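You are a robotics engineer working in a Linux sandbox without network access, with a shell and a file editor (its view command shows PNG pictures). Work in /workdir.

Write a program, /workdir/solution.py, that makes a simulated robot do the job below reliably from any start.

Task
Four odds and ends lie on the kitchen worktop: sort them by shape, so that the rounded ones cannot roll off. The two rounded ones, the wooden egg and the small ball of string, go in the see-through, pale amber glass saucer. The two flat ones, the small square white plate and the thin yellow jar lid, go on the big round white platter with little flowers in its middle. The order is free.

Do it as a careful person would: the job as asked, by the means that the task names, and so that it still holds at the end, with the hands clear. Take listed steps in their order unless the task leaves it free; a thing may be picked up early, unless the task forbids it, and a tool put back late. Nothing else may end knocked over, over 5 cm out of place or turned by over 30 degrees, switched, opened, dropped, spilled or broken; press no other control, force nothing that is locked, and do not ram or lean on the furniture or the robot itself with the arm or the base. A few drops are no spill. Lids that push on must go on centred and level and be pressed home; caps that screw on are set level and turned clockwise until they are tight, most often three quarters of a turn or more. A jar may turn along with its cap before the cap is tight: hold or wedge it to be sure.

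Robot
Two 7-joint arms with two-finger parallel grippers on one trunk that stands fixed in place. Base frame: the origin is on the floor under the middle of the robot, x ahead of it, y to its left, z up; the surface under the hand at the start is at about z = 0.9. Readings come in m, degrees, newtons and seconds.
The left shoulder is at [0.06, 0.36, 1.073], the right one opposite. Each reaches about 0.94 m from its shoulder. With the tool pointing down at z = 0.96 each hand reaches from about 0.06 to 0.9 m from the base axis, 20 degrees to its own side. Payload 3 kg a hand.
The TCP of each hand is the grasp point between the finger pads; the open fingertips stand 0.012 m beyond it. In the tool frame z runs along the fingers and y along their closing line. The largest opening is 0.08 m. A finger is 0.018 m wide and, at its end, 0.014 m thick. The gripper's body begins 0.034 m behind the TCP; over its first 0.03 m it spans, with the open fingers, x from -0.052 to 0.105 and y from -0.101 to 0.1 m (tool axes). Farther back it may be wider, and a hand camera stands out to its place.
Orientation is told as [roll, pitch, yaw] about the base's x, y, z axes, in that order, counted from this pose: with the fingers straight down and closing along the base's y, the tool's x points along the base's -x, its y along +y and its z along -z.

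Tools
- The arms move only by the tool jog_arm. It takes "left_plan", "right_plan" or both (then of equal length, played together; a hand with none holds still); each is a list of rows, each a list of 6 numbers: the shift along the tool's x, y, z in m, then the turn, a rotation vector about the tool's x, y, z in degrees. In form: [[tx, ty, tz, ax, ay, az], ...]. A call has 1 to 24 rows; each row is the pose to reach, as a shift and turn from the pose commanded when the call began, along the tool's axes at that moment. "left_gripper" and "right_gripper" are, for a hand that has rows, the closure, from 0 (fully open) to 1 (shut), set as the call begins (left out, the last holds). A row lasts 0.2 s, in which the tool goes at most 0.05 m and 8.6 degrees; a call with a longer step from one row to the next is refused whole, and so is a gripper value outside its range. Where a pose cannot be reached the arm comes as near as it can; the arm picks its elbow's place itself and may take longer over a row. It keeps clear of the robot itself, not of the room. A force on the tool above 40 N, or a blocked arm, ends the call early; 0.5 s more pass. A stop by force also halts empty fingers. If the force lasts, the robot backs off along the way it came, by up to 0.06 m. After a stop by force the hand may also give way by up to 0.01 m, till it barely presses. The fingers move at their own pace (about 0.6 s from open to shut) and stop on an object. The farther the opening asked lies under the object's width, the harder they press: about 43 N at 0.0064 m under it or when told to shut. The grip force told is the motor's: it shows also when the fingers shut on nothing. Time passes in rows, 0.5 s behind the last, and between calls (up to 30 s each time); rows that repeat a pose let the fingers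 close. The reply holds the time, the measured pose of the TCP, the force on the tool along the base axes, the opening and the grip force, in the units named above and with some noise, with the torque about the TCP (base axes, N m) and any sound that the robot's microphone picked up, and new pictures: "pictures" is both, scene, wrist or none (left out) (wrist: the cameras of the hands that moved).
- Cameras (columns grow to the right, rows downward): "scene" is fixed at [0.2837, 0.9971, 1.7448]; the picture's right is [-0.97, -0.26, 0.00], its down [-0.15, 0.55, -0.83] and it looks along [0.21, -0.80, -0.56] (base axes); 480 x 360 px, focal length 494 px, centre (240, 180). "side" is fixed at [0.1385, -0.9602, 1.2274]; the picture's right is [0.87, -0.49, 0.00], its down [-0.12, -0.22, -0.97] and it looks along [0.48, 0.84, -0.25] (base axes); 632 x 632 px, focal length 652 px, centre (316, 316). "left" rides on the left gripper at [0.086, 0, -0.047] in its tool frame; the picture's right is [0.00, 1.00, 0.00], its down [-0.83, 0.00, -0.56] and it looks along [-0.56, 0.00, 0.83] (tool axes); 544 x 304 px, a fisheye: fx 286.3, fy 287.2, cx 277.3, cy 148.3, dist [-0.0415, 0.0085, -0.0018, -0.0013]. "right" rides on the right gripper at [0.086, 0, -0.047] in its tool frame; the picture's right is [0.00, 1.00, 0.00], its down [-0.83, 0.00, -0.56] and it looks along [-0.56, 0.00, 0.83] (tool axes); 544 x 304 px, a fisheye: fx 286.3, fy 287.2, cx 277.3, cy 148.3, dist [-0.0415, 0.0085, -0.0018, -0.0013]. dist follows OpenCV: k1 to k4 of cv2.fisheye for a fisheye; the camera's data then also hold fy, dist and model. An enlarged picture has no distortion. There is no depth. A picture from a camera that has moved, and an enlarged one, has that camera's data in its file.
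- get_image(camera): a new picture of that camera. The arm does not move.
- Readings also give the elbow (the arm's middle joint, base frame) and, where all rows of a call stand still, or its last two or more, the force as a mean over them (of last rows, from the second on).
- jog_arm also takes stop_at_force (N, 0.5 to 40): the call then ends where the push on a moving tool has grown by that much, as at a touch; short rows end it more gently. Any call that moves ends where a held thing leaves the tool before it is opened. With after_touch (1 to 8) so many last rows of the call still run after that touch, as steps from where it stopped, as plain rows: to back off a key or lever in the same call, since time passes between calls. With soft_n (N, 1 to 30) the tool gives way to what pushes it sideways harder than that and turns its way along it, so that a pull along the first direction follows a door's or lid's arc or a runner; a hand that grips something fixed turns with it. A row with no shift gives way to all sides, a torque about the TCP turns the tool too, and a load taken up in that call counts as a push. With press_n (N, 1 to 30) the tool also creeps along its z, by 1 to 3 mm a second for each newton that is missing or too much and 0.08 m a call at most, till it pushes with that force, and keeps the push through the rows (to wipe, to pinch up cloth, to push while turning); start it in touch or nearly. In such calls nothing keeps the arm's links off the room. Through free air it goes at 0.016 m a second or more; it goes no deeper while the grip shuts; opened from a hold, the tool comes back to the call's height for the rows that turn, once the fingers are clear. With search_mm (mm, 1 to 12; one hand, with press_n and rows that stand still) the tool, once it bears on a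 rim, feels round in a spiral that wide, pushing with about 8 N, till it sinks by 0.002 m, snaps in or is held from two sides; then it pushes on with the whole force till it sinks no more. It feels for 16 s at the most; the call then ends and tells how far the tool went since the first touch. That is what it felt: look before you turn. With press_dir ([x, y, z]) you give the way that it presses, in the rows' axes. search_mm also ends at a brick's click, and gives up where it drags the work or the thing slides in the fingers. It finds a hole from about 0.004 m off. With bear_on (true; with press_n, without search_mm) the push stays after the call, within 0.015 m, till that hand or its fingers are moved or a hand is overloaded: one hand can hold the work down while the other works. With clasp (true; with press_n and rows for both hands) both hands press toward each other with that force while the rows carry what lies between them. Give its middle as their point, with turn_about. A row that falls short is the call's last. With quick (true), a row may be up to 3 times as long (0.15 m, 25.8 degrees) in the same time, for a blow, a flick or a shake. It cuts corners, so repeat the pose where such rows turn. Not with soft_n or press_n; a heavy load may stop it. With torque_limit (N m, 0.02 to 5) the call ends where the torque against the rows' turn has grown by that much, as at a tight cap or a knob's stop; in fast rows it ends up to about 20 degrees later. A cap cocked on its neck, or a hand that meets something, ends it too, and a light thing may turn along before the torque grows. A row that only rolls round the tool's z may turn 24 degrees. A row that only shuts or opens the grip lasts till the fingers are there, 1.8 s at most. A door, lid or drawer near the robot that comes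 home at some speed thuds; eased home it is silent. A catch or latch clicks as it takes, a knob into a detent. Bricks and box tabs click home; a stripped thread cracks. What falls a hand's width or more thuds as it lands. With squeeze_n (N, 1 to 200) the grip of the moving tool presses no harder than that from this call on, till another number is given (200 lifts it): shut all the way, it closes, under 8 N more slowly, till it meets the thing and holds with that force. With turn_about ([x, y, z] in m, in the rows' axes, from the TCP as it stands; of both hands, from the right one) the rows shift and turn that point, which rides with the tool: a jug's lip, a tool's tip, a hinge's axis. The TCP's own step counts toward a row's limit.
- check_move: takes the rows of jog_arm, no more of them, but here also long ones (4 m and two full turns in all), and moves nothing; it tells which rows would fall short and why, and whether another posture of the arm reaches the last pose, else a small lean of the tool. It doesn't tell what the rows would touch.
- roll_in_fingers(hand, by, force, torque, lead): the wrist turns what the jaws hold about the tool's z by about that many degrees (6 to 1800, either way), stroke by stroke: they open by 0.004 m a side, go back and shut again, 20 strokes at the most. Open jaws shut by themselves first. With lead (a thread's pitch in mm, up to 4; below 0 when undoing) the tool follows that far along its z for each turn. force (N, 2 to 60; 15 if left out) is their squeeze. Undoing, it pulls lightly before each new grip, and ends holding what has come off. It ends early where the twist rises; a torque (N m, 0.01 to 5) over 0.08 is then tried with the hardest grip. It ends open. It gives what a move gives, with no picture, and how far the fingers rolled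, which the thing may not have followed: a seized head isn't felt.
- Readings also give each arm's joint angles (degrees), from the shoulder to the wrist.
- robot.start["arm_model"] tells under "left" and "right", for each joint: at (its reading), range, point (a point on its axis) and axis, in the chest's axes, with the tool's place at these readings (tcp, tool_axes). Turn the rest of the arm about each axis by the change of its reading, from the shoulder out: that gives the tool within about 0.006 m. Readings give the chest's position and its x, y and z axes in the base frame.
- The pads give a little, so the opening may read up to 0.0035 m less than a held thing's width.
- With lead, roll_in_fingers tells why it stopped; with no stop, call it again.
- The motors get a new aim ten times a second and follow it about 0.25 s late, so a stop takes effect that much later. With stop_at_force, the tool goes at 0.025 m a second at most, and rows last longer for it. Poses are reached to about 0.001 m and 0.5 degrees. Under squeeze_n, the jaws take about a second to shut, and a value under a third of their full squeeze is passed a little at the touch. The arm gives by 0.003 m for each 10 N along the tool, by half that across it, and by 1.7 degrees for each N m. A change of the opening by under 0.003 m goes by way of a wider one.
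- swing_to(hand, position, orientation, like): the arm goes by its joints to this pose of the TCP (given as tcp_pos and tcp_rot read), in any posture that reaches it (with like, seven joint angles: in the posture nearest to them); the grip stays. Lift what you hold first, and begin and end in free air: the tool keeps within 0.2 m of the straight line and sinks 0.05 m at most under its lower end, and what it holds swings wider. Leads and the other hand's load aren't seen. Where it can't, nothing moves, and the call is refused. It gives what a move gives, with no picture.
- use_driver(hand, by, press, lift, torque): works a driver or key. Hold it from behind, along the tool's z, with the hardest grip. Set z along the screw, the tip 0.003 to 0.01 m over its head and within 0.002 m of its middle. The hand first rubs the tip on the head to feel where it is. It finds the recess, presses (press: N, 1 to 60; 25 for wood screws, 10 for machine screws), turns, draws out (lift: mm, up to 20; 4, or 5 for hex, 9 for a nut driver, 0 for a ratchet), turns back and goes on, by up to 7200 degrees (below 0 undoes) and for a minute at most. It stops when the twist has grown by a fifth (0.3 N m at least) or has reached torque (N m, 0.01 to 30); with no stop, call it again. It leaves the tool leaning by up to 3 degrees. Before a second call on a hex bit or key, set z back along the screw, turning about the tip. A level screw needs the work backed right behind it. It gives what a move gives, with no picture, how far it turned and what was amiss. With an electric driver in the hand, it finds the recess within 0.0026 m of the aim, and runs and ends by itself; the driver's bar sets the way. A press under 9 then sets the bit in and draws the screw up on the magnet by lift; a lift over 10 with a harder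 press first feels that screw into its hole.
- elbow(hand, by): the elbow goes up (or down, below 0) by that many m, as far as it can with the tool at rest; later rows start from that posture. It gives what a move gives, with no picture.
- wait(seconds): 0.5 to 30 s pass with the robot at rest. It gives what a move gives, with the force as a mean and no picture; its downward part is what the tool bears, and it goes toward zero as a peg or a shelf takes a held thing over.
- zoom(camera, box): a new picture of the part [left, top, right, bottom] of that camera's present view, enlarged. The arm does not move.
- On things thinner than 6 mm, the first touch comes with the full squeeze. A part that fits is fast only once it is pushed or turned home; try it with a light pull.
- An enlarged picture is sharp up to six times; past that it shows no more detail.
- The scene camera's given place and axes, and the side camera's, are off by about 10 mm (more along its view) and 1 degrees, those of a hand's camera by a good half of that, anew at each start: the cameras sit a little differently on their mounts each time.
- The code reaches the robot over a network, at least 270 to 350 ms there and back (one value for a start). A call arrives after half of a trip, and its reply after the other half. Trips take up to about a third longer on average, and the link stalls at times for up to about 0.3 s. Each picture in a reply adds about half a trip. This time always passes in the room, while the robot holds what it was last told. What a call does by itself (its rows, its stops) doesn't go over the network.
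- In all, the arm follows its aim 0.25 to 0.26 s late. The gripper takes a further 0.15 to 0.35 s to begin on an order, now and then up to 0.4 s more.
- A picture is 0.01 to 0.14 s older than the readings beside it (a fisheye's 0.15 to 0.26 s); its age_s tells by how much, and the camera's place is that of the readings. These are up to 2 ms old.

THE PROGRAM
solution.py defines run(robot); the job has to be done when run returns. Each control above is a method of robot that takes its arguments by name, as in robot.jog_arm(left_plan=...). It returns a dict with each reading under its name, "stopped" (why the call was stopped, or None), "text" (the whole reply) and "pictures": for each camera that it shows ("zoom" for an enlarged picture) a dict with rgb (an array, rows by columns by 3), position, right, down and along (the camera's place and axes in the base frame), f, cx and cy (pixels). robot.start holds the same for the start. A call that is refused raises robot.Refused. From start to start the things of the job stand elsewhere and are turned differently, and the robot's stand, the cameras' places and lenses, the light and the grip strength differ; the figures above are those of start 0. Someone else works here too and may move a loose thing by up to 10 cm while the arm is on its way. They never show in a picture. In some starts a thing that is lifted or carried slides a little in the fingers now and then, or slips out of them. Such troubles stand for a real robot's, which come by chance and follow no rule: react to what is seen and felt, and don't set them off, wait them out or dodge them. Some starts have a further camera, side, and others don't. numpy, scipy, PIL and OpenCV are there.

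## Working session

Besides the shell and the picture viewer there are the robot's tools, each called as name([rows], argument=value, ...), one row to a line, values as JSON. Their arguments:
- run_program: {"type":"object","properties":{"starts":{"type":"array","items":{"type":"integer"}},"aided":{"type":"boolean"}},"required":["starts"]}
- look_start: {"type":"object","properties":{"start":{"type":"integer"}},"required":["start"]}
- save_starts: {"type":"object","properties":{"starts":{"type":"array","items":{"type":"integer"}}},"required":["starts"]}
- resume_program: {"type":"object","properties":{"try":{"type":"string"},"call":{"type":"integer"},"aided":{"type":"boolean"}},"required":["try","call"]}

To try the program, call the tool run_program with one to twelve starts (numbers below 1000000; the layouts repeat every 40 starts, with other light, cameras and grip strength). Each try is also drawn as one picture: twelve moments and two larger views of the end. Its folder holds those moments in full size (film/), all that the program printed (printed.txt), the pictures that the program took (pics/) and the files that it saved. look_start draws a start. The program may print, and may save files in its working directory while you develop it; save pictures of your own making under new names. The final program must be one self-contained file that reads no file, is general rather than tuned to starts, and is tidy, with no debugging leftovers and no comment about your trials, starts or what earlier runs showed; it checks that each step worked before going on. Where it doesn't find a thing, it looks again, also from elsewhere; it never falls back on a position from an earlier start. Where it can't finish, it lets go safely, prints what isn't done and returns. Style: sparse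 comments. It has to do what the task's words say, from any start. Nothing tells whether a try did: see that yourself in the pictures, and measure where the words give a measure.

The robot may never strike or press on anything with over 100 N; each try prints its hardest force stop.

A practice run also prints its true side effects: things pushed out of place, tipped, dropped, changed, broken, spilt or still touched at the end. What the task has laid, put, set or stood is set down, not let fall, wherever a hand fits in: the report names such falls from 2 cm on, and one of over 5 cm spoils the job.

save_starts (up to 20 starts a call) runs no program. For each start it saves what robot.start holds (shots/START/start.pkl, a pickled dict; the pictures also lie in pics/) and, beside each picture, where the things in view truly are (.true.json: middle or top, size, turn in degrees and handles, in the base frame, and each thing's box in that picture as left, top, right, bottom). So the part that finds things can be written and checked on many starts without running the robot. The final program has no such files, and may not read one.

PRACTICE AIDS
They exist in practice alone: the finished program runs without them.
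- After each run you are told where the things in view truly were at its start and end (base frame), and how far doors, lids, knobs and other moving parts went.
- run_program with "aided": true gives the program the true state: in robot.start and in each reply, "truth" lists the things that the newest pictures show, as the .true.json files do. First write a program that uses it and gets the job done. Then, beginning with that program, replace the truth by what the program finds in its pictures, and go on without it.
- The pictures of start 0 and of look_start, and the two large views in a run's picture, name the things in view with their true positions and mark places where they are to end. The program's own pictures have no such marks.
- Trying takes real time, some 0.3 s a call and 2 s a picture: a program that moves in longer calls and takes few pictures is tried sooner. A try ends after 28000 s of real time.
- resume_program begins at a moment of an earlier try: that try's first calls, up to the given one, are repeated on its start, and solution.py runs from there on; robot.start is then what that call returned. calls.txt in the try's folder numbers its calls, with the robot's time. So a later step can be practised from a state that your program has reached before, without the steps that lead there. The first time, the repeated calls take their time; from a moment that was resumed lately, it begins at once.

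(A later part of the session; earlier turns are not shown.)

```bash
cd /workdir; R=$(ls -d runs/* | tail -1); echo $R; grep -v "^   #" $R/trace.txt | cut -c1-200
```

```text
runs/007_start0
  detect platter v[0, 2, 4, 6, 8, 10] 0.75 [0.7, -0.427] tint [0.23, -0.04, -0.08] err [-3.0, 0.7] 1.2s
  detect glass saucer v[0, 2, 4, 6, 8, 10] 0.77 [0.606, -0.022] | 0.40 [0.601, -0.048] | 0.20 [0.445, -0.659] tint [-0.24, 0.04, 0.08] err [0.5, -0.8] 0.8s
  detect square plate v[0, 2, 4, 6, 8, 10] 0.75 [0.601, -0.209] | 0.46 [0.412, -0.67] | -0.21 [0.745, 0.446] tint [0.24, -0.07, -0.1] err [1.0, 0.7] 9.0s
  detect yellow lid v[0, 2, 4, 6, 8, 10] 0.80 [0.575, 0.298] | 0.15 [0.643, 0.573] | -5.46 [0.988, -0.219] tint [-0.13, 0.4, 0.01] err [-0.3, -1.2] 1.1s
  detect ball of string v[0, 2, 4, 6, 8, 10] 0.53 [0.908, -0.317] | 0.31 [1.025, -0.424] | 0.25 [0.623, 0.566] tint [0.1, 0.1, -0.01] err [-2.8, -0.0] 2.4s
  detect wooden egg v[0, 2, 4, 6, 8, 10] 0.68 [0.78, -0.189] | 0.48 [0.649, 0.439] | 0.43 [0.646, 0.41] tint [-0.02, 0.06, 0.12] err [-0.0, 0.2] 8.3s
inspect platter
  detect platter v[12, 13] 0.84 [0.701, -0.43] | 0.30 [0.678, -0.44] tint [0.27, -0.03, -0.09] err [-1.6, -2.3] 0.5s
  detect square plate v[12, 13] 0.27 [0.759, -0.518] | 0.25 [0.611, -0.516] | 0.24 [0.798, -0.502] tint [0.09, 0.01, -0.02] err [159.2, -308.3] 1.1s
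  detect yellow lid v[12, 13] -0.15 [0.818, -0.44] | -0.16 [0.815, -0.459] | -0.18 [0.809, -0.392] tint [0.05, 0.0, -0.01] err [242.7, -739.3] 0.3s
transfer square plate level 0.8979 l[-6.3, -5.2, 1.4] r[-0.9, -1.1, -1.0]
  detect square plate v[14, 15] 0.79 [0.6, -0.212] | 0.51 [0.45, -0.271] | 0.49 [0.45, -0.219] tint [0.19, -0.08, -0.09] err [0.3, -1.8] 2.5s
pick right square plate [0.5998, -0.1643, 0.9168, 0.573, 0.0, 0.0] gap 0.026 clear 0.024
  detect square plate v[16]  tint   0.1s
SETBACK the square plate is no longer where it was
let_go 
inspect platter
  detect platter v[17, 18] 0.91 [0.703, -0.43] | 0.16 [0.689, -0.541] tint [0.24, -0.05, -0.08] err [-0.2, -2.3] 0.5s
  detect square plate v[17, 18] 0.28 [0.673, -0.528] | 0.26 [0.751, -0.522] | 0.25 [0.774, -0.357] tint [0.0, -0.01, 0.0] err [16.6, -345.9] 1.6s
  detect yellow lid v[17, 18] -0.17 [0.686, -0.54] | -0.19 [0.761, -0.526] | -0.20 [0.777, -0.346] tint [0.07, -0.0, -0.01] err [110.6, -838.8] 0.3s
transfer square plate level 0.8983 l[-6.3, -5.2, 1.4] r[-0.9, -1.3, -1.5]
  detect square plate v[19, 20] 0.78 [0.657, -0.18] | 0.75 [0.658, -0.192] | 0.48 [0.486, -0.338] tint [0.23, -0.08, -0.1] err [1.3, 1.8] 2.7s
  detect square plate v[21, 22] 0.79 [0.657, -0.181] | 0.39 [0.676, -0.181] | 0.37 [0.657, -0.164] tint [0.2, -0.07, -0.09] err [1.0, 0.8] 0.7s
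pick right square plate [0.657, -0.2287, 0.9173, 0.0, 0.0, 0.0] gap 0.026 clear 0.017
  detect square plate v[23] 0.73 [0.657, -0.18] tint [0.2, -0.07, -0.09] err [1.0, 1.8] 0.1s
  detect platter v[24] 0.77 [0.702, -0.428] | 0.51 [0.67, -0.432] | 0.49 [0.652, -0.437] tint [0.4, -0.01, -0.16] err [-1.1, 0.0] 0.2s
set_down [0.6987, -0.4376, 0.9243, -30.0, 0.0, 0.0] spot [0.722, -0.397, 0.905, -0.524] clear 0.025
inspect platter
  detect platter v[25, 26] 0.91 [0.703, -0.43] | 0.21 [0.642, -0.578] | 0.12 [0.613, -0.57] tint [0.21, -0.05, -0.08] err [0.3, -1.5] 0.4s
  detect square plate v[25, 26] 0.79 [0.722, -0.396] | 0.39 [0.806, -0.443] | 0.38 [0.802, -0.454] tint [0.03, -0.02, -0.02] err [0.3, -0.0] 1.7s
  detect yellow lid v[25, 26] -0.04 [0.819, -0.424] | -0.07 [0.816, -0.413] | -0.13 [0.767, -0.333] tint [0.06, 0.01, -0.01] err [244.0, -723.2] 0.3s
transfer yellow lid level 0.8987 l[-6.3, -5.2, 1.4] r[0.1, -0.8, -1.5]
SETBACK the right arm has no clear way back
inspect platter
  detect platter v[27, 28] 0.89 [0.703, -0.43] | 0.33 [0.68, -0.438] | 0.28 [0.679, -0.329] tint [0.24, -0.04, -0.1] err [0.3, -1.8] 0.4s
  detect square plate v[27, 28] 0.77 [0.723, -0.396] | 0.35 [0.804, -0.448] | 0.33 [0.813, -0.432] tint [0.04, -0.02, -0.02] err [1.2, -0.3] 1.6s
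  detect yellow lid v[27, 28] -0.07 [0.815, -0.42] | -0.08 [0.765, -0.333] | -0.11 [0.718, -0.406] tint [0.0, 0.0, 0.0] err [240.0, -719.2] 0.3s
transfer yellow lid level 0.8987 l[-6.3, -5.2, 1.4] r[0.1, -0.8, -1.5]
  detect yellow lid v[29, 30] 0.87 [0.575, 0.299] | 0.09 [0.654, 0.439] | -0.02 [0.563, 0.139] tint [-0.13, 0.42, 0.0] err [-0.3, 0.1] 0.6s
pick left yellow lid [0.5747, 0.2991, 0.9146, -6.7466, 0.0, -0.0] gap 0.080 clear 0.025
  detect yellow lid v[31] 0.80 [0.575, 0.3] tint [0.16, 0.42, -0.09] err [0.2, 0.6] 0.1s
set_down [0.621, 0.1421, 0.9134, -36.7466, 0.0, 0.0] spot [0.622, 0.143, 0.901, -0.524] clear 0.000
transfer yellow lid level 0.9006 l[-5.8, -3.7, -1.9] r[0.1, -0.8, -1.5]
  detect yellow lid v[32, 33] 0.88 [0.62, 0.141] | 0.18 [0.608, -0.01] | 0.02 [0.595, 0.013] tint [-0.17, 0.44, 0.02] err [-0.8, -0.2] 0.5s
pick left yellow lid [0.6202, 0.1408, 0.9143, -36.3664, 0.0, -0.0] gap 0.080 clear 0.025
  detect yellow lid v[34] 0.73 [0.619, 0.141] tint [-0.15, 0.45, 0.01] err [-1.6, 0.1] 0.1s
SETBACK the left arm did not get through: stopped in row 7 (left hand): the force on the tool passed its limit at 40 N (the readings are from after the stop); the commanded pose is now the measured on
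let_go 
inspect glass saucer
  detect glass saucer v[35, 36] 0.77 [0.606, -0.021] | 0.41 [0.602, -0.033] | 0.29 [0.621, -0.04] tint [-0.18, 0.06, 0.07] err [-0.4, -0.1] 0.4s
  detect ball of string v[35, 36] 0.31 [0.589, 0.006] | 0.27 [0.575, -0.029] | 0.22 [0.579, -0.001] tint [0.12, 0.03, -0.04] err [-322.2, 322.9] 0.4s
  detect wooden egg v[35, 36] 0.25 [0.577, 0.001] | 0.17 [0.557, 0.016] | 0.17 [0.625, -0.057] tint [0.11, 0.03, -0.04] err [-203.2, 189.7] 0.6s
transfer ball of string level 0.9006 l[-5.6, -3.9, -1.7] r[0.1, -0.8, -1.5]
  detect ball of string v[37, 38] 0.51 [0.907, -0.317] | 0.27 [0.799, -0.408] | 0.26 [0.713, -0.361] tint [0.17, 0.07, -0.04] err [-3.8, -0.0] 0.9s
  detect ball of string v[39, 40] 0.73 [0.909, -0.318] | 0.26 [0.941, -0.311] | 0.21 [0.891, -0.353] tint [0.02, 0.08, 0.0] err [-2.1, -1.0] 0.8s
SETBACK there is no way to take the ball of string
inspect glass saucer
  detect glass saucer v[41, 42] 0.75 [0.607, -0.022] | 0.40 [0.599, -0.039] | 0.37 [0.444, -0.071] tint [-0.39, 0.01, 0.09] err [1.1, -0.8] 0.3s
  detect ball of string v[41, 42] 0.20 [0.639, -0.04] | 0.18 [0.552, -0.048] | 0.16 [0.603, -0.081] tint [0.14, 0.01, -0.02] err [-272.1, 276.9] 0.2s
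  detect wooden egg v[41, 42] 0.23 [0.647, -0.051] | 0.20 [0.651, -0.031] | 0.18 [0.632, -0.012] tint [-0.1, 0.01, 0.04] err [-132.6, 138.5] 0.6s
transfer ball of string level 0.9005 l[-5.6, -3.9, -1.7] r[0.1, -0.7, -1.5]
  detect ball of string v[43, 44] 0.72 [0.909, -0.318] | 0.21 [1.026, -0.435] | 0.08 [0.796, -0.224] tint [0.03, 0.08, 0.01] err [-1.5, -0.7] 0.5s
SETBACK there is no way to take the ball of string
inspect glass saucer
  detect glass saucer v[45, 46] 0.75 [0.607, -0.022] | 0.39 [0.452, -0.072] | 0.39 [0.598, -0.039] tint [-0.4, 0.01, 0.1] err [1.1, -0.8] 0.4s
  detect ball of string v[45, 46] 0.16 [0.609, -0.08] | 0.16 [0.639, -0.039] | 0.16 [0.55, -0.01] tint [-0.07, -0.0, 0.02] err [-301.9, 237.2] 0.2s
  detect wooden egg v[45, 46] 0.26 [0.648, -0.051] | 0.19 [0.628, -0.011] | 0.18 [0.622, -0.076] tint [-0.08, 0.01, 0.04] err [-132.1, 138.2] 0.4s
transfer wooden egg level 0.9004 l[-5.6, -3.9, -1.7] r[0.0, -0.7, -1.5]
  detect wooden egg v[47, 48] 0.77 [0.78, -0.19] | 0.55 [0.934, -0.209] | 0.44 [0.928, -0.243] tint [-0.12, 0.08, 0.11] err [-0.0, -0.8] 2.2s
pick right wooden egg [0.78, -0.1898, 0.9224, 80.0, 0.0, 0.0] gap 0.061 clear 0.025
  detect wooden egg v[49] 0.73 [0.781, -0.189] tint [-0.51, 0.02, 0.26] err [0.7, -0.3] 0.1s
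  detect glass saucer v[50] 0.73 [0.606, -0.021] | 0.30 [0.619, -0.101] | 0.29 [0.624, -0.054] tint [-0.37, 0.06, 0.0] err [0.4, -0.3] 0.2s
set_down [0.6109, 0.0039, 0.9282, 80.0, 0.0, 0.0] spot [0.611, 0.003, 0.905, 1.396] clear 0.006
inspect glass saucer
  detect glass saucer v[51, 52] 0.76 [0.607, -0.022] | 0.39 [0.599, -0.04] | 0.38 [0.444, -0.072] tint [-0.51, 0.01, 0.13] err [0.9, -0.8] 0.4s
  detect ball of string v[51, 52] 0.15 [0.635, -0.035] | 0.14 [0.559, 0.011] | 0.13 [0.587, -0.077] tint [0.03, -0.01, 0.01] err [-276.3, 281.7] 0.4s
  detect wooden egg v[51, 52] 0.73 [0.611, 0.001] | 0.27 [0.65, -0.032] | 0.25 [0.578, -0.074] tint [-0.23, -0.02, 0.15] err [-0.0, -0.5] 0.6s
inspect platter
  detect platter v[53, 54] 0.85 [0.7, -0.429] tint [0.26, -0.03, -0.1] err [-2.7, -0.9] 0.6s
  detect square plate v[53, 54] 0.74 [0.722, -0.396] | 0.28 [0.818, -0.421] tint [0.05, -0.02, -0.03] err [-0.5, -0.2] 1.4s
  detect yellow lid v[53, 54] -0.05 [0.718, -0.405] | -0.07 [0.726, -0.391] | -0.09 [0.81, -0.423] tint [0.13, -0.01, -0.04] err [97.6, -545.1] 0.2s
transfer yellow lid level 0.9004 l[-5.6, -3.9, -1.7] r[0.0, -0.8, -1.4]
  detect yellow lid v[55, 56] 0.85 [0.619, 0.139] | 0.17 [0.595, -0.009] | 0.07 [0.602, 0.0] tint [-0.17, 0.45, 0.02] err [-0.8, -0.6] 0.4s
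pick left yellow lid [0.6192, 0.1394, 0.9143, -36.5315, 0.0, -0.0] gap 0.080 clear 0.022
  detect yellow lid v[57] 0.74 [0.618, 0.14] tint [-0.16, 0.45, 0.01] err [-1.5, -0.2] 0.1s
set_down [0.6235, 0.1428, 0.9125, -36.5315, 0.0, 0.0] spot [0.622, 0.143, 0.9, 0.0] clear 0.000
transfer yellow lid level 0.9003 l[-5.5, -4.2, -1.6] r[0.0, -0.8, -1.4]
  detect yellow lid v[58, 59] 0.85 [0.625, 0.142] | 0.17 [0.596, -0.009] | 0.10 [0.604, 0.002] tint [-0.17, 0.45, 0.02] err [-0.4, -0.2] 0.6s
pick left yellow lid [0.6246, 0.1418, 0.9141, -36.1326, 0.0, -0.0] gap 0.080 clear 0.021
  detect yellow lid v[60] 0.75 [0.624, 0.142] tint [-0.16, 0.45, 0.01] err [-1.4, 0.0] 0.1s
set_down [0.6212, 0.1442, 0.9133, -36.1326, 0.0, 0.0] spot [0.622, 0.143, 0.9, 0.0] clear 0.023
transfer yellow lid level 0.9001 l[-5.7, -4.6, -1.1] r[0.0, -0.8, -1.4]
  detect yellow lid v[61, 62] 0.85 [0.624, 0.141] | 0.21 [0.596, -0.008] | 0.09 [0.603, 0.002] tint [-0.17, 0.45, 0.02] err [-1.2, 0.1] 0.6s
pick left yellow lid [0.6238, 0.1411, 0.9136, -51.2218, 0.0, -0.0] gap 0.080 clear 0.025
  detect yellow lid v[63] 0.80 [0.623, 0.141] tint [-0.18, 0.45, 0.02] err [-1.7, 0.1] 0.1s
set_down [0.6212, 0.1436, 0.9139, -51.2218, 0.0, 0.0] spot [0.622, 0.143, 0.9, 0.0] clear 0.025
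transfer yellow lid level 0.8996 l[-5.8, -5.1, -0.2] r[0.0, -0.8, -1.4]
  detect yellow lid v[64, 65] 0.85 [0.622, 0.14] | 0.22 [0.595, -0.008] | -0.08 [0.632, -0.017] tint [-0.17, 0.45, 0.02] err [-0.7, 0.2] 0.6s
pick left yellow lid [0.6223, 0.1402, 0.9137, -51.3485, 0.0, -0.0] gap 0.080 clear 0.025
  detect yellow lid v[66] 0.78 [0.622, 0.14] tint [-0.16, 0.45, 0.02] err [-0.5, -0.0] 0.1s
set_down [0.6218, 0.1435, 0.9125, -51.3485, 0.0, 0.0] spot [0.622, 0.143, 0.9, 0.0] clear 0.000
transfer yellow lid level 0.8997 l[-5.8, -5.0, -0.4] r[0.0, -0.8, -1.4]
  detect yellow lid v[67, 68] 0.85 [0.622, 0.141] | 0.20 [0.595, -0.006] | 0.11 [0.604, 0.002] tint [-0.17, 0.45, 0.02] err [-0.5, 0.3] 0.6s
pick left yellow lid [0.6225, 0.1413, 0.9137, -36.2471, 0.0, -0.0] gap 0.080 clear 0.021
  detect yellow lid v[69] 0.74 [0.622, 0.141] tint [-0.16, 0.45, 0.01] err [-1.5, 0.0] 0.1s
set_down [0.6216, 0.1426, 0.9139, -36.2471, 0.0, 0.0] spot [0.622, 0.143, 0.9, 0.0] clear 0.022
transfer yellow lid level 0.8997 l[-5.8, -5.0, -0.5] r[0.0, -0.8, -1.4]
  detect yellow lid v[70, 71] 0.86 [0.623, 0.139] | 0.21 [0.596, -0.008] | 0.10 [0.603, 0.001] tint [-0.17, 0.45, 0.02] err [-1.0, 0.1] 0.4s
pick left yellow lid [0.623, 0.1391, 0.9139, -51.4259, 0.0, -0.0] gap 0.080 clear 0.025
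  detect yellow lid v[72] 0.79 [0.623, 0.139] tint [-0.17, 0.45, 0.02] err [-1.0, 0.1] 0.1s
set_down [0.6215, 0.1438, 0.9132, -51.4259, 0.0, 0.0] spot [0.622, 0.143, 0.9, 0.0] clear 0.025
transfer yellow lid level 0.8999 l[-5.8, -4.8, -0.7] r[0.0, -0.8, -1.4]
  detect yellow lid v[73, 74] 0.86 [0.622, 0.141] | 0.16 [0.595, -0.008] | 0.07 [0.601, 0.002] tint [-0.17, 0.44, 0.02] err [-0.5, 0.3] 0.5s
pick left yellow lid [0.6225, 0.1413, 0.914, -36.2471, 0.0, -0.0] gap 0.080 clear 0.021
  detect yellow lid v[75] 0.72 [0.622, 0.141] tint [-0.16, 0.45, 0.01] err [-1.0, 0.3] 0.1s
set_down [0.622, 0.1427, 0.9133, -36.2471, 0.0, 0.0] spot [0.622, 0.143, 0.9, 0.0] clear 0.022
transfer yellow lid level 0.9000 l[-5.8, -4.7, -0.9] r[0.0, -0.8, -1.4]
  detect yellow lid v[76, 77] 0.86 [0.623, 0.14] | 0.16 [0.595, -0.008] | 0.11 [0.605, -0.001] tint [-0.17, 0.45, 0.02] err [-1.0, 0.2] 0.6s
pick left yellow lid [0.623, 0.1402, 0.9142, -51.3244, 0.0, -0.0] gap 0.080 clear 0.025
  detect yellow lid v[78] 0.78 [0.623, 0.14] tint [-0.18, 0.46, 0.02] err [-1.3, 0.5] 0.1s
set_down [0.6036, 0.163, 0.9136, -51.3244, 0.0, 0.0] spot [0.602, 0.163, 0.9, 0.0] clear 0.025
transfer yellow lid level 0.9002 l[-5.7, -4.5, -1.2] r[0.0, -0.8, -1.4]
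  detect yellow lid v[79, 80] 0.85 [0.603, 0.161] | 0.13 [0.59, -0.01] | -0.08 [0.58, 0.077] tint [-0.17, 0.45, 0.02] err [-0.6, -0.5] 0.7s
pick left yellow lid [0.6034, 0.1615, 0.9143, -20.0698, 0.0, -0.0] gap 0.080 clear 0.025
  detect yellow lid v[81] 0.81 [0.604, 0.162] tint [-0.16, 0.45, 0.01] err [-0.4, 0.4] 0.1s
set_down [0.603, 0.1626, 0.9132, -20.0698, 0.0, 0.0] spot [0.602, 0.163, 0.9, 0.0] clear 0.000
transfer yellow lid level 0.9003 l[-5.7, -4.4, -1.3] r[0.0, -0.8, -1.4]
  detect yellow lid v[82, 83] 0.85 [0.603, 0.161] | 0.13 [0.595, -0.007] | -0.07 [0.58, 0.077] tint [-0.17, 0.44, 0.02] err [-0.8, 0.1] 0.6s
pick left yellow lid [0.6032, 0.1611, 0.9143, -20.1121, 0.0, -0.0] gap 0.080 clear 0.025
  detect yellow lid v[84] 0.80 [0.604, 0.162] tint [-0.16, 0.44, 0.02] err [-0.3, 1.0] 0.1s
set_down [0.6005, 0.162, 0.9134, -20.1121, 0.0, 0.0] spot [0.602, 0.163, 0.9, 0.0] clear 0.025
transfer yellow lid level 0.9003 l[-5.7, -4.4, -1.4] r[0.0, -0.8, -1.4]
  detect yellow lid v[85, 86] 0.85 [0.602, 0.161] | 0.13 [0.594, -0.007] | 0.04 [0.582, -0.001] tint [-0.17, 0.44, 0.02] err [-0.4, -0.2] 0.6s
pick left yellow lid [0.6016, 0.1608, 0.9144, -20.1918, 0.0, -0.0] gap 0.080 clear 0.025
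  detect yellow lid v[87] 0.81 [0.602, 0.162] tint [-0.16, 0.45, 0.01] err [-0.2, 0.8] 0.1s
set_down [0.6022, 0.1628, 0.9136, -20.1918, 0.0, 0.0] spot [0.602, 0.163, 0.9, 0.0] clear 0.025
transfer yellow lid level 0.9004 l[-5.7, -4.3, -1.5] r[0.0, -0.8, -1.4]
  detect yellow lid v[88, 89] 0.86 [0.602, 0.162] | 0.16 [0.595, -0.008] | -0.08 [0.579, 0.08] tint [-0.17, 0.45, 0.02] err [-0.4, -0.2] 0.6s
pick right yellow lid [0.6016, 0.1618, 0.9177, 133.9307, 22.3256, 21.5074] gap 0.080 clear 0.006
  detect yellow lid v[90] 0.77 [0.608, 0.157] tint [-0.07, 0.22, 0.01] err [6.3, -5.2] 0.1s
  detect platter v[91] 0.62 [0.704, -0.432] | 0.50 [0.691, -0.466] | 0.46 [0.642, -0.475] tint [0.47, 0.03, -0.09] err [0.5, -3.9] 0.2s
set_down [0.6477, -0.4718, 0.9221, 43.9307, 21.5074, -22.3256] spot [0.649, -0.472, 0.907, -1.571] clear 0.006
inspect platter
  detect platter v[92, 93] 0.85 [0.7, -0.429] tint [0.23, -0.02, -0.1] err [-2.7, -1.2] 0.4s
  detect square plate v[92, 93] 0.74 [0.721, -0.396] | 0.29 [0.818, -0.42] tint [0.06, -0.02, -0.03] err [-0.7, -0.2] 1.8s
  detect yellow lid v[92, 93] 0.80 [0.653, -0.467] | -0.06 [0.718, -0.403] | -0.07 [0.815, -0.418] tint [-0.39, 0.51, 0.14] err [-0.8, -2.4] 0.4s
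transfer ball of string level 0.9005 l[-5.7, -4.2, -1.6] r[0.0, -0.8, -1.4]
  detect ball of string v[94, 95] 0.73 [0.909, -0.316] | 0.15 [1.029, -0.399] | -2.74 [1.036, -0.247] tint [0.1, 0.1, -0.02] err [-2.2, 1.4] 0.7s
pick right ball of string [0.9088, -0.3156, 0.9235, 182.9942, -7.3684, -31.4278] gap 0.059 clear 0.007
  detect ball of string v[96] 0.45 [0.914, -0.317] tint [-1.16, 0.08, 0.22] err [2.5, 0.5] 0.1s
  detect glass saucer v[97] 0.48 [0.606, -0.021] | 0.32 [0.509, 0.062] | 0.30 [0.563, -0.025] tint [-0.65, -0.01, 0.19] err [-0.3, -0.5] 0.2s
set_down [0.5804, -0.0427, 0.9287, 197.9942, 1.0167, -32.264] spot [0.58, -0.044, 0.905, 0.262] clear 0.005
inspect glass saucer
  detect glass saucer v[98, 99] 0.75 [0.607, -0.022] | 0.42 [0.452, -0.074] | 0.41 [0.6, -0.039] tint [-0.58, 0.02, 0.14] err [0.9, -1.0] 0.5s
  detect ball of string v[98, 99] 0.68 [0.577, -0.048] | 0.20 [0.625, -0.076] | -0.23 [0.604, -0.0] tint [0.08, 0.04, -0.02] err [-0.3, -0.3] 0.7s
  detect wooden egg v[98, 99] 0.70 [0.611, 0.001] | 0.27 [0.648, -0.036] | 0.05 [0.575, -0.05] tint [-0.35, -0.02, 0.17] err [-0.2, -0.7] 0.9s
inspect platter
  detect platter v[100, 101] 0.85 [0.701, -0.429] tint [0.24, -0.03, -0.1] err [-2.2, -0.8] 0.5s
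  detect square plate v[100, 101] 0.74 [0.721, -0.396] | 0.30 [0.817, -0.421] tint [0.05, -0.02, -0.03] err [-0.7, 0.2] 1.7s
  detect yellow lid v[100, 101] 0.80 [0.654, -0.468] | -0.05 [0.817, -0.416] | -0.06 [0.718, -0.403] tint [-0.39, 0.52, 0.14] err [-0.4, -2.5] 0.4s
inspect glass saucer
  detect glass saucer v[102, 103] 0.74 [0.606, -0.021] | 0.42 [0.453, -0.074] | 0.42 [0.599, -0.037] tint [-0.6, 0.01, 0.14] err [-0.0, -0.3] 0.5s
  detect ball of string v[102, 103] 0.70 [0.577, -0.048] | 0.21 [0.608, -0.081] | 0.04 [0.625, -0.076] tint [0.09, 0.04, -0.02] err [-0.3, -0.3] 0.8s
  detect wooden egg v[102, 103] 0.70 [0.611, 0.001] | 0.30 [0.651, -0.028] | 0.27 [0.648, -0.045] tint [-0.36, -0.02, 0.17] err [-0.1, -0.6] 0.8s
cpu 1218.080063807 views 104
```

```bash
cd /workdir && cat build.sh && wc -l src/*.py dev/*.py && cat src/a_head.py
```

```text
#!/bin/sh
cd /workdir; cat src/*.py > solution.py
[ "$1" = dev ] && cat dev/debug.py >> solution.py
python3 -c "import ast;ast.parse(open('solution.py').read())" && wc -l solution.py; date
  131 src/a_head.py
  290 src/b_see.py
  155 src/c_room.py
  151 src/d_arm.py
  435 src/e_job.py
   33 dev/common.py
   72 dev/debug.py
   19 dev/mont.py
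   47 dev/t_cal.py
   15 dev/t_crop.py
   31 dev/t_det.py
   46 dev/t_st.py
   26 dev/x1.py
   41 dev/x2.py
   40 dev/x3.py
   23 dev/x4.py
   42 dev/xlib.py
 1597 total
"""Sort four things by shape: egg and ball into the saucer, square plate and lid onto the platter.

The hand cameras calibrate themselves, map the worktop by stereo and find the things by their
outlines. Every move is checked against that map, every step against what is seen and felt.

A pose is (x, y, z, yaw, lean about x, lean about y) in metres and degrees, in the base frame.
A spot is (x, y, z of the thing's foot, turn in radians).
"""
import heapq
import itertools
from collections import Counter
from dataclasses import dataclass
from functools import cached_property

import cv2
import numpy as np
from scipy import ndimage
from scipy.optimize import least_squares
from scipy.spatial import cKDTree
from scipy.spatial.transform import Rotation

HANDS = ("left", "right")
TOOL_DOWN = np.diag([-1.0, 1.0, -1.0])
UP = np.array([0.0, 0.0, 1.0])
WORKTOP_Z = 0.9
FINGERTIP = 0.012
FULL_GAP = 0.08
SQUEEZE = 28
TOUCH = 3.5
APPROACH = 0.055
CARRY = 0.038
NORMAL_BOX, WIDE_BOX = [66, 140, 488, 156], [0, 0, 544, 304]

# Gripper body, its rear block, camera and wrist column, as boxes in the tool frame.
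HAND_BOXES = [((-0.026, -0.101, -0.100), (0.026, 0.101, -0.034)),
              ((-0.052, -0.101, -0.100), (0.033, 0.101, -0.045)),
              ((0.030, -0.016, -0.100), (0.103, 0.016, -0.049)),
              ((-0.080, -0.080, -0.150), (0.050, 0.080, -0.100)),
              ((-0.050, -0.050, -0.290), (0.050, 0.050, -0.150))]


class Setback(Exception):
    """A step did not work out; the job goes on from a new look."""


@dataclass(frozen=True, eq=False)
class Kind:
    """`tint` bounds how much yellower and redder than its ground a thing looks."""
    name: str
    shape: str
    radius: float
    height: float
    tint: tuple
    turns: tuple = (0.0,)
    half_length: float = 0.0
    floor_radius: float = 0.0
    floor_height: float = 0.0


EGG = Kind("wooden egg", "oval", 0.0205, 0.040, ((0.03, 0.35), (0.02, 0.40)),
           turns=tuple(np.radians(range(0, 180, 20))), half_length=0.030)
BALL = Kind("ball of string", "drum", 0.0195, 0.042, ((0.02, 0.25), (-0.07, 0.20)))
LID = Kind("yellow lid", "drum", 0.0385, 0.011, ((0.20, 0.90), (-0.15, 0.20)))
PLATE = Kind("square plate", "square", 0.050, 0.010, ((-0.15, 0.03), (-0.30, 0.06)),
             turns=tuple(np.radians(range(0, 90, 6))), floor_height=0.0047)
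SAUCER = Kind("glass saucer", "dish", 0.078, 0.021, ((-0.03, 0.20), (-0.10, 0.15)),
              floor_radius=0.050, floor_height=0.005)
PLATTER = Kind("platter", "dish", 0.148, 0.022, ((-0.15, 0.05), (-0.30, 0.02)),
               floor_radius=0.096, floor_height=0.006)
GOALS = {PLATE: PLATTER, LID: PLATTER, BALL: SAUCER, EGG: SAUCER}
DISHES, FLAT = (PLATTER, SAUCER), (PLATE, LID)


def heading(angle):
    return np.stack([np.cos(angle), np.sin(angle)], -1)


def unit(vectors):
    return vectors / np.linalg.norm(vectors, axis=-1, keepdims=True)


def apart(a, b):
    """Distance over the worktop."""
    return np.linalg.norm(np.asarray(a)[..., :2] - np.asarray(b)[..., :2], axis=-1)


def disc(centre, radius, step):
    line = np.arange(-int(radius / step), int(radius / step) + 1) * step
    grid = np.array(list(itertools.product(line, line)))
    return centre[:2] + grid[np.linalg.norm(grid, axis=1) <= radius]


def thinned(points, cell):
    """Indices of one point for each cube of that size."""
    return np.unique(np.int64(points / cell) @ [1 << 32, 1 << 16, 1], return_index=True)[1]


def rotation(pose):
    pose = np.asarray(pose)
    lean = Rotation.from_rotvec(pose[..., [4, 5, 3]] * [1, 1, 0], degrees=True)
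    yaw = Rotation.from_rotvec(pose[..., 3:4] * UP, degrees=True)
    return (lean * yaw).as_matrix() @ TOOL_DOWN


def posed(position, yaw, pitch=0.0, roll=0.0):
    """Pitch leans the fingers ahead along the yaw, roll leans them to its left."""
    ahead = heading(np.radians(yaw))
    return np.r_[position, yaw, pitch * ahead[1] + roll * ahead[0], roll * ahead[1] - pitch * ahead[0]]


def shifted(pose, shift):
    return pose + np.r_[shift, 0, 0, 0]


def backed(pose, distance):
    return shifted(pose, -distance * rotation(pose)[:, 2])


def box_corners(low, high):
    return np.array(list(itertools.product(*zip(low, high))))


def finger_boxes(gap):
    inner = gap / 2
    boxes = []
    for side in (-1, 1):
        for thickness, top, end in ((0.014, -0.008, FINGERTIP), (0.026, -0.034, -0.008)):
            low, high = sorted((side * inner, side * (inner + thickness)))
            boxes.append(((-0.0095, low, top), (0.0095, high, end)))
    return boxes
```

```bash
cd /workdir && cat src/b_see.py
```

```text
# ---------------------------------------------------------------------------------- pictures

class View:
    """One undistorted picture of a hand camera; `hidden` holds point sets that block it."""

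    def __init__(self, picture, mount, hidden):
        self.rgb = picture["rgb"]
        self.f = picture["f"]
        self.middle = complex(picture["cx"] - 0.5, picture["cy"] - 0.5)
        u, _, v = np.linalg.svd(np.stack([picture[k] for k in ("right", "down", "along")], 1))
        self.given_axes, self.given_origin = u @ v, np.array(picture["position"])
        self.mount = mount
        blocked = np.zeros(self.rgb.shape[:2], np.uint8)
        for points in hidden:
            pixels, depth = self.project(points)
            pixels = pixels[depth > 0.01]
            if len(pixels) > 2:
                hull = cv2.convexHull(np.int32(np.stack([pixels.real, pixels.imag], 1)))
                cv2.fillConvexPoly(blocked, hull, 1)
        self.open = cv2.dilate(blocked, np.ones((25, 25), np.uint8)) == 0
        self.open[[0, -1]] = self.open[:, [0, -1]] = False

    @property
    def axes(self):
        return self.given_axes @ self.mount.turn

    @property
    def origin(self):
        return self.given_origin + self.given_axes @ self.mount.shift

    def project(self, points):
        """Pixels as complex numbers (column + i row), and depths."""
        local = np.float32(points - self.origin) @ np.float32(self.axes)
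        scale = np.float32(self.f) / np.maximum(local[..., 2], 1e-3)
        return (local[..., 0] + 1j * local[..., 1]) * scale + self.middle, local[..., 2]

    def index(self, pixels):
        rows, columns = self.open.shape
        return (np.clip(pixels.imag + 0.5, 0, rows - 1).astype(np.int32),
                np.clip(pixels.real + 0.5, 0, columns - 1).astype(np.int32))

    def rays(self, pixels):
        slope = (pixels - self.middle) / self.f
        return np.stack([slope.real, slope.imag, np.ones(slope.shape)], -1)

    @cached_property
    def colour(self):
        """Log brightness, yellowness and redness."""
        r, g, b = np.moveaxis(np.log(cv2.GaussianBlur(np.float32(self.rgb), (0, 0), 0.7) + 10), 2, 0)
        return np.dstack([(r + g + b) / 3, g - b - 1.2 * (r - g), r - g])

    @cached_property
    def edges(self):
        """Edge direction (doubled angle, length up to 1), finely and coarsely smoothed."""
        channels = self.colour * np.float32([1.0, 0.7, 1.5])
        slope = (cv2.Scharr(channels, -1, 1, 0) + 1j * cv2.Scharr(channels, -1, 0, 1)) / 32
        square = (slope * slope).sum(2)
        tensor = np.float32(np.dstack([square.real, square.imag, (abs(slope) ** 2).sum(2)]))
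        fields = []
        for sigma in (0.7, 1.8):
            t = cv2.GaussianBlur(tensor, (0, 0), sigma)
            fields.append((t[..., 0] + 1j * t[..., 1]) / (t[..., 2] + 0.012 ** 2))
        return fields

    @cached_property
    def features(self):
        grey = cv2.createCLAHE(2.0, (4, 4)).apply(cv2.cvtColor(self.rgb, cv2.COLOR_RGB2GRAY))
        sift = cv2.SIFT_create(2000, contrastThreshold=0.015, enable_precise_upscale=True)
        points, codes = sift.detectAndCompute(grey, np.uint8(self.open))
        return self.rays(np.array([complex(*p.pt) for p in points], complex)), codes


class Mount:
    """How a hand camera really sits, found from features that several of its views share."""

    def __init__(self):
        self.shift, self.turn = np.zeros(3), np.eye(3)
        self.views, self.pairs, self.rays = [], np.zeros((0, 2), int), np.zeros((0, 2, 3))

    def add(self, view):
        rays, codes = view.features
        if len(rays) < 10:
            return
        for i, other in list(enumerate(self.views))[-8:]:
            found = cv2.BFMatcher().knnMatch(other.features[1], codes, k=2)
            good = [(a.queryIdx, a.trainIdx) for a, b in found if a.distance < 0.78 * b.distance]
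            if good and np.linalg.norm(other.given_origin - view.given_origin) > 0.02:
                a, b = np.array(good).T
                self.rays = np.r_[self.rays, np.stack([other.features[0][a], rays[b]], 1)]
                self.pairs = np.r_[self.pairs, np.tile([i, len(self.views)], (len(a), 1))]
        self.views.append(view)

    def solve(self):
        if len(self.pairs) < 50:
            return
        axes = np.array([v.given_axes for v in self.views])
        origins = np.array([v.given_origin for v in self.views])

        def misses(error, chosen):
            pairs = self.pairs[chosen]
            turned = axes @ Rotation.from_rotvec(error[3:]).as_matrix()
            a, b = unit(np.einsum("npij,npj->pni", turned[pairs], self.rays[chosen]))
            eyes = (origins + axes @ error[:3])[pairs]
            base, normal = eyes[:, 1] - eyes[:, 0], np.cross(a, b)
            spread = np.sqrt((np.cross(base, a) ** 2 + np.cross(base, b) ** 2).sum(1))
            reach = (np.cross(base, b) * normal).sum(1) / ((normal ** 2).sum(1) + 1e-12)
            return self.views[0].f * (normal * base).sum(1) / spread, reach

        error = np.zeros(6)
        for gate, scale in ((8.0, 2.0), (2.0, 0.5), (1.0, 0.3)):
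            miss, reach = misses(error, slice(None))
            chosen = (abs(miss) < gate) & (reach > 0.12) & (reach < 2.0)
            error = least_squares(lambda e: np.r_[misses(e, chosen)[0], e[:3] / 0.01, e[3:] / 0.02],
                                  error, loss="cauchy", f_scale=scale, x_scale=0.01).x
        self.shift, self.turn = error[:3], Rotation.from_rotvec(error[3:]).as_matrix()


class Stereo:
    """Depth from two views that lie side by side; it is kept in the pixels of `view`."""

    def __init__(self, view, other):
        if (other.origin - view.origin) @ view.axes[:, 0] < 0:
            view, other = other, view
        base = other.origin - view.origin
        down = unit(np.cross(view.axes[:, 2], base))
        level = np.stack([unit(base), down, np.cross(unit(base), down)], 1)
        lens = np.array([[view.f, 0, view.middle.real], [0, view.f, view.middle.imag], [0, 0, 1]])
        size = view.open.shape[::-1]
        warps = [lens @ level.T @ v.axes @ np.linalg.inv(lens) for v in (view, other)]
        left, right = (cv2.warpPerspective(self.texture(v), w, size)
                       for v, w in zip((view, other), warps))
        shift = self.match(left, right)
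        shift = cv2.warpPerspective(shift, warps[0], size,
                                    flags=cv2.INTER_NEAREST | cv2.WARP_INVERSE_MAP)
        rows, columns = np.indices(shift.shape)
        rays = view.rays(columns + 1j * rows)
        forward = rays @ (view.axes.T @ level[:, 2])
        depth = view.f * np.linalg.norm(base) / np.maximum(shift, 1) / forward
        self.view, self.base = view, np.linalg.norm(base)
        self.depth = np.where((shift > 12) & view.open, depth, np.nan)
        self.local = (rays * self.depth[..., None])[::2, ::2].reshape(-1, 3)
        self.local = self.local[np.isfinite(self.local[:, 2])]

    @staticmethod
    def texture(view):
        detail = view.colour[..., 0] - cv2.GaussianBlur(view.colour[..., 0], (0, 0), 4)
        detail /= np.sqrt(cv2.GaussianBlur(detail * detail, (0, 0), 4)) + 0.012
        return detail * view.open

    @staticmethod
    def match(left, right, span=128):
        matcher = cv2.StereoSGBM_create(0, span, 7, P1=400, P2=3200, disp12MaxDiff=1,
                                        preFilterCap=40, uniquenessRatio=12,
                                        mode=cv2.STEREO_SGBM_MODE_HH)
        padded = [np.uint8(np.clip(128 + 50 * np.pad(i, ((0, 0), (span, 0))), 0, 255))
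                  for i in (left, right)]
        raw = np.ascontiguousarray(matcher.compute(*padded)[:, span:])
        rows, columns = np.indices(raw.shape, np.float32)
        moved = cv2.remap(right, columns - raw / np.float32(16), rows, cv2.INTER_LINEAR)
        both, first, second = (cv2.blur(i, (9, 9)) for i in (left * moved, left ** 2, moved ** 2))
        raw[both < 0.6 * np.sqrt(abs(first * second) + 1e-6)] = 0
        return cv2.filterSpeckles(raw, 0, 150, 16)[0] / np.float32(16)

    @property
    def points(self):
        return self.local @ self.view.axes.T + self.view.origin

    def votes(self, points):
        """+1 where this pair sees a surface at the point, -1 where it sees through it."""
        pixels, depth = self.view.project(points)
        beyond = self.depth[self.view.index(pixels)] - depth
        slack = 0.006 + 0.7 * depth ** 2 / (self.view.f * self.base)
        return (depth > 0.05) * ((abs(beyond) < slack) * 1 - (beyond > 2 * slack))


# ---------------------------------------------------------------------------- finding things

def outline(kind, spots, eye, count):
    """The contour that a thing shows to a camera at `eye`, for each of the spots."""
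    circle = heading(np.linspace(0, 2 * np.pi, count, endpoint=False))
    foot, ahead = spots[:, None, :3], heading(spots[:, 3:])
    along = np.dstack([ahead, np.zeros((len(spots), 1))])
    across = np.cross(UP, along)
    if kind.shape == "oval":
        centre = foot + UP * kind.height / 2
        sizes = np.array([kind.half_length, kind.radius, kind.height / 2])
        frame = np.concatenate([along, across, np.broadcast_to(UP, along.shape)], 1)
        sight = (eye - centre) @ frame.transpose(0, 2, 1) / sizes
        near = 1 / (sight ** 2).sum(2, keepdims=True)
        first = unit(np.cross(sight, [0.01, 0.02, 1.0]))
        ring = circle[:, :1] * first + circle[:, 1:] * unit(np.cross(sight, first))
        return centre + ((sight * near + np.sqrt(abs(1 - near)) * ring) * sizes) @ frame
    if kind.shape == "square":
        circle = np.clip(1.15 * circle / abs(circle).max(1, keepdims=True), -0.98, 0.98)
    rim = kind.radius * (circle[:, :1] * along + circle[:, 1:] * across)
    rise = kind.height - 0.0015
    if kind.shape == "drum":
        facing = (unit(rim) * unit((eye - foot) * [1, 1, 0] + 1e-9)).sum(2, keepdims=True)
        rise = kind.height * (0.5 - 0.39 * np.clip(2.6 * facing, -1, 1))
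    return foot + rim + UP * rise


def match(kind, spots, views, fine):
    """How well the outline at each spot follows the edges of the views, from about 0 to 1."""
    total, weight = np.zeros(len(spots)), np.full(len(spots), 0.25)
    for view in views:
        pixels, depth = view.project(spots[:, :3])
        distance = np.linalg.norm(spots[:, :3] - view.origin, axis=1)
        inside = abs(pixels - view.middle) < view.f * (1.3 + kind.radius / distance)
        some = np.flatnonzero(inside & (depth > 0.04) & (distance < 0.85))
        if not len(some):
            continue
        pixels, _ = view.project(outline(kind, spots[some], view.origin, 96 if fine else 32))
        tangent = (np.roll(pixels, 1, 1) - np.roll(pixels, -1, 1)) ** 2
        index = view.index(pixels)
        if fine:
            edges = ndimage.map_coordinates(view.edges[0], [pixels.imag, pixels.real], order=1)
        else:
            edges = view.edges[1][index]
        seen = view.open[index] * np.minimum(0.35 / distance[some, None], 1.5) ** 2
        total[some] -= (seen * (edges * tangent.conj()).real / (abs(tangent) + 1e-9)).mean(1)
        weight[some] += seen.mean(1)
    return total / weight


def tint(kind, spot, views):
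    """Colour inside the outline less the colour just outside it."""
    steps, weights = [], []
    for view in views:
        pixels, depth = view.project(outline(kind, spot[None], view.origin, 32)[0])
        middle = pixels.mean()
        inner, outer = (view.index(middle + np.outer(k, pixels - middle).ravel())
                        for k in ((0.3, 0.5, 0.7), 1 + np.array([0.012, 0.02]) / kind.radius))
        if depth.min() > 0.03 and min(view.open[inner].mean(), view.open[outer].mean()) > 0.4:
            inner, outer = (np.median(view.colour[i][view.open[i]], 0) for i in (inner, outer))
            steps.append(inner - outer)
            weights.append(depth.mean() ** -2)
    return np.average(steps, 0, weights) if steps else np.zeros(3)


def refine(kind, spot, views):
    turning = len(kind.turns) > 1
    for step in (0.002, 0.0007, 0.00025):
        grid = np.arange(-2, 3) * step
        turns = grid[::2] / kind.radius * (2 if kind is EGG else 1) if turning else [0]
        spots = spot + np.array(list(itertools.product(grid, grid, [0], turns)))
        for _ in range(3):
            scores = match(kind, spots, views, True)
            best = spots[scores.argmax()]
            if np.allclose(best, spot):
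                break
            spots, spot = spots + best - spot, best
    return spot, scores.max()


def candidates(kind, feet, views, count):
    """The best few spots among the given foot points, each with the score of its outline."""
    scores = np.array([match(kind, np.c_[feet, np.full(len(feet), turn)], views, False)
                       for turn in kind.turns])
    spots = np.c_[feet, np.array(kind.turns)[scores.argmax(0)]]
    scores = scores.max(0)
    found = []
    while len(found) < count and len(scores) and scores.max() > 0.15:
        spot = spots[scores.argmax()]
        scores[np.linalg.norm(feet[:, :2] - spot[:2], axis=1) < 0.016] = 0
        found.append(refine(kind, spot, views))
    return found


def likeness(kind, spot, score, views):
    """The outline's score, less a penalty for the wrong colour."""
    low, high = np.array(kind.tint).T
    steps = tint(kind, spot, views)[1:]
    return score - 2.0 * np.maximum(0, np.maximum(low - steps, steps - high)).sum()


def detect(kind, feet, views, count=6):
    """(likeness, spot) pairs, best first; egg and ball must each fit better than the other."""
    found = []
    for spot, score in candidates(kind, feet, views, count):
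        value = likeness(kind, spot, score, views)
        rival = {EGG: BALL, BALL: EGG}.get(kind)
        if rival and value > 0.2:
            near = disc(spot, 0.009, 0.003)
            for other, other_score in candidates(rival, np.insert(near, 2, spot[2], 1), views, 1):
                value -= 3 * max(0.0, likeness(rival, other, other_score, views) - value)
        found.append((value, spot))
    return sorted(found, key=lambda pair: -pair[0])
```

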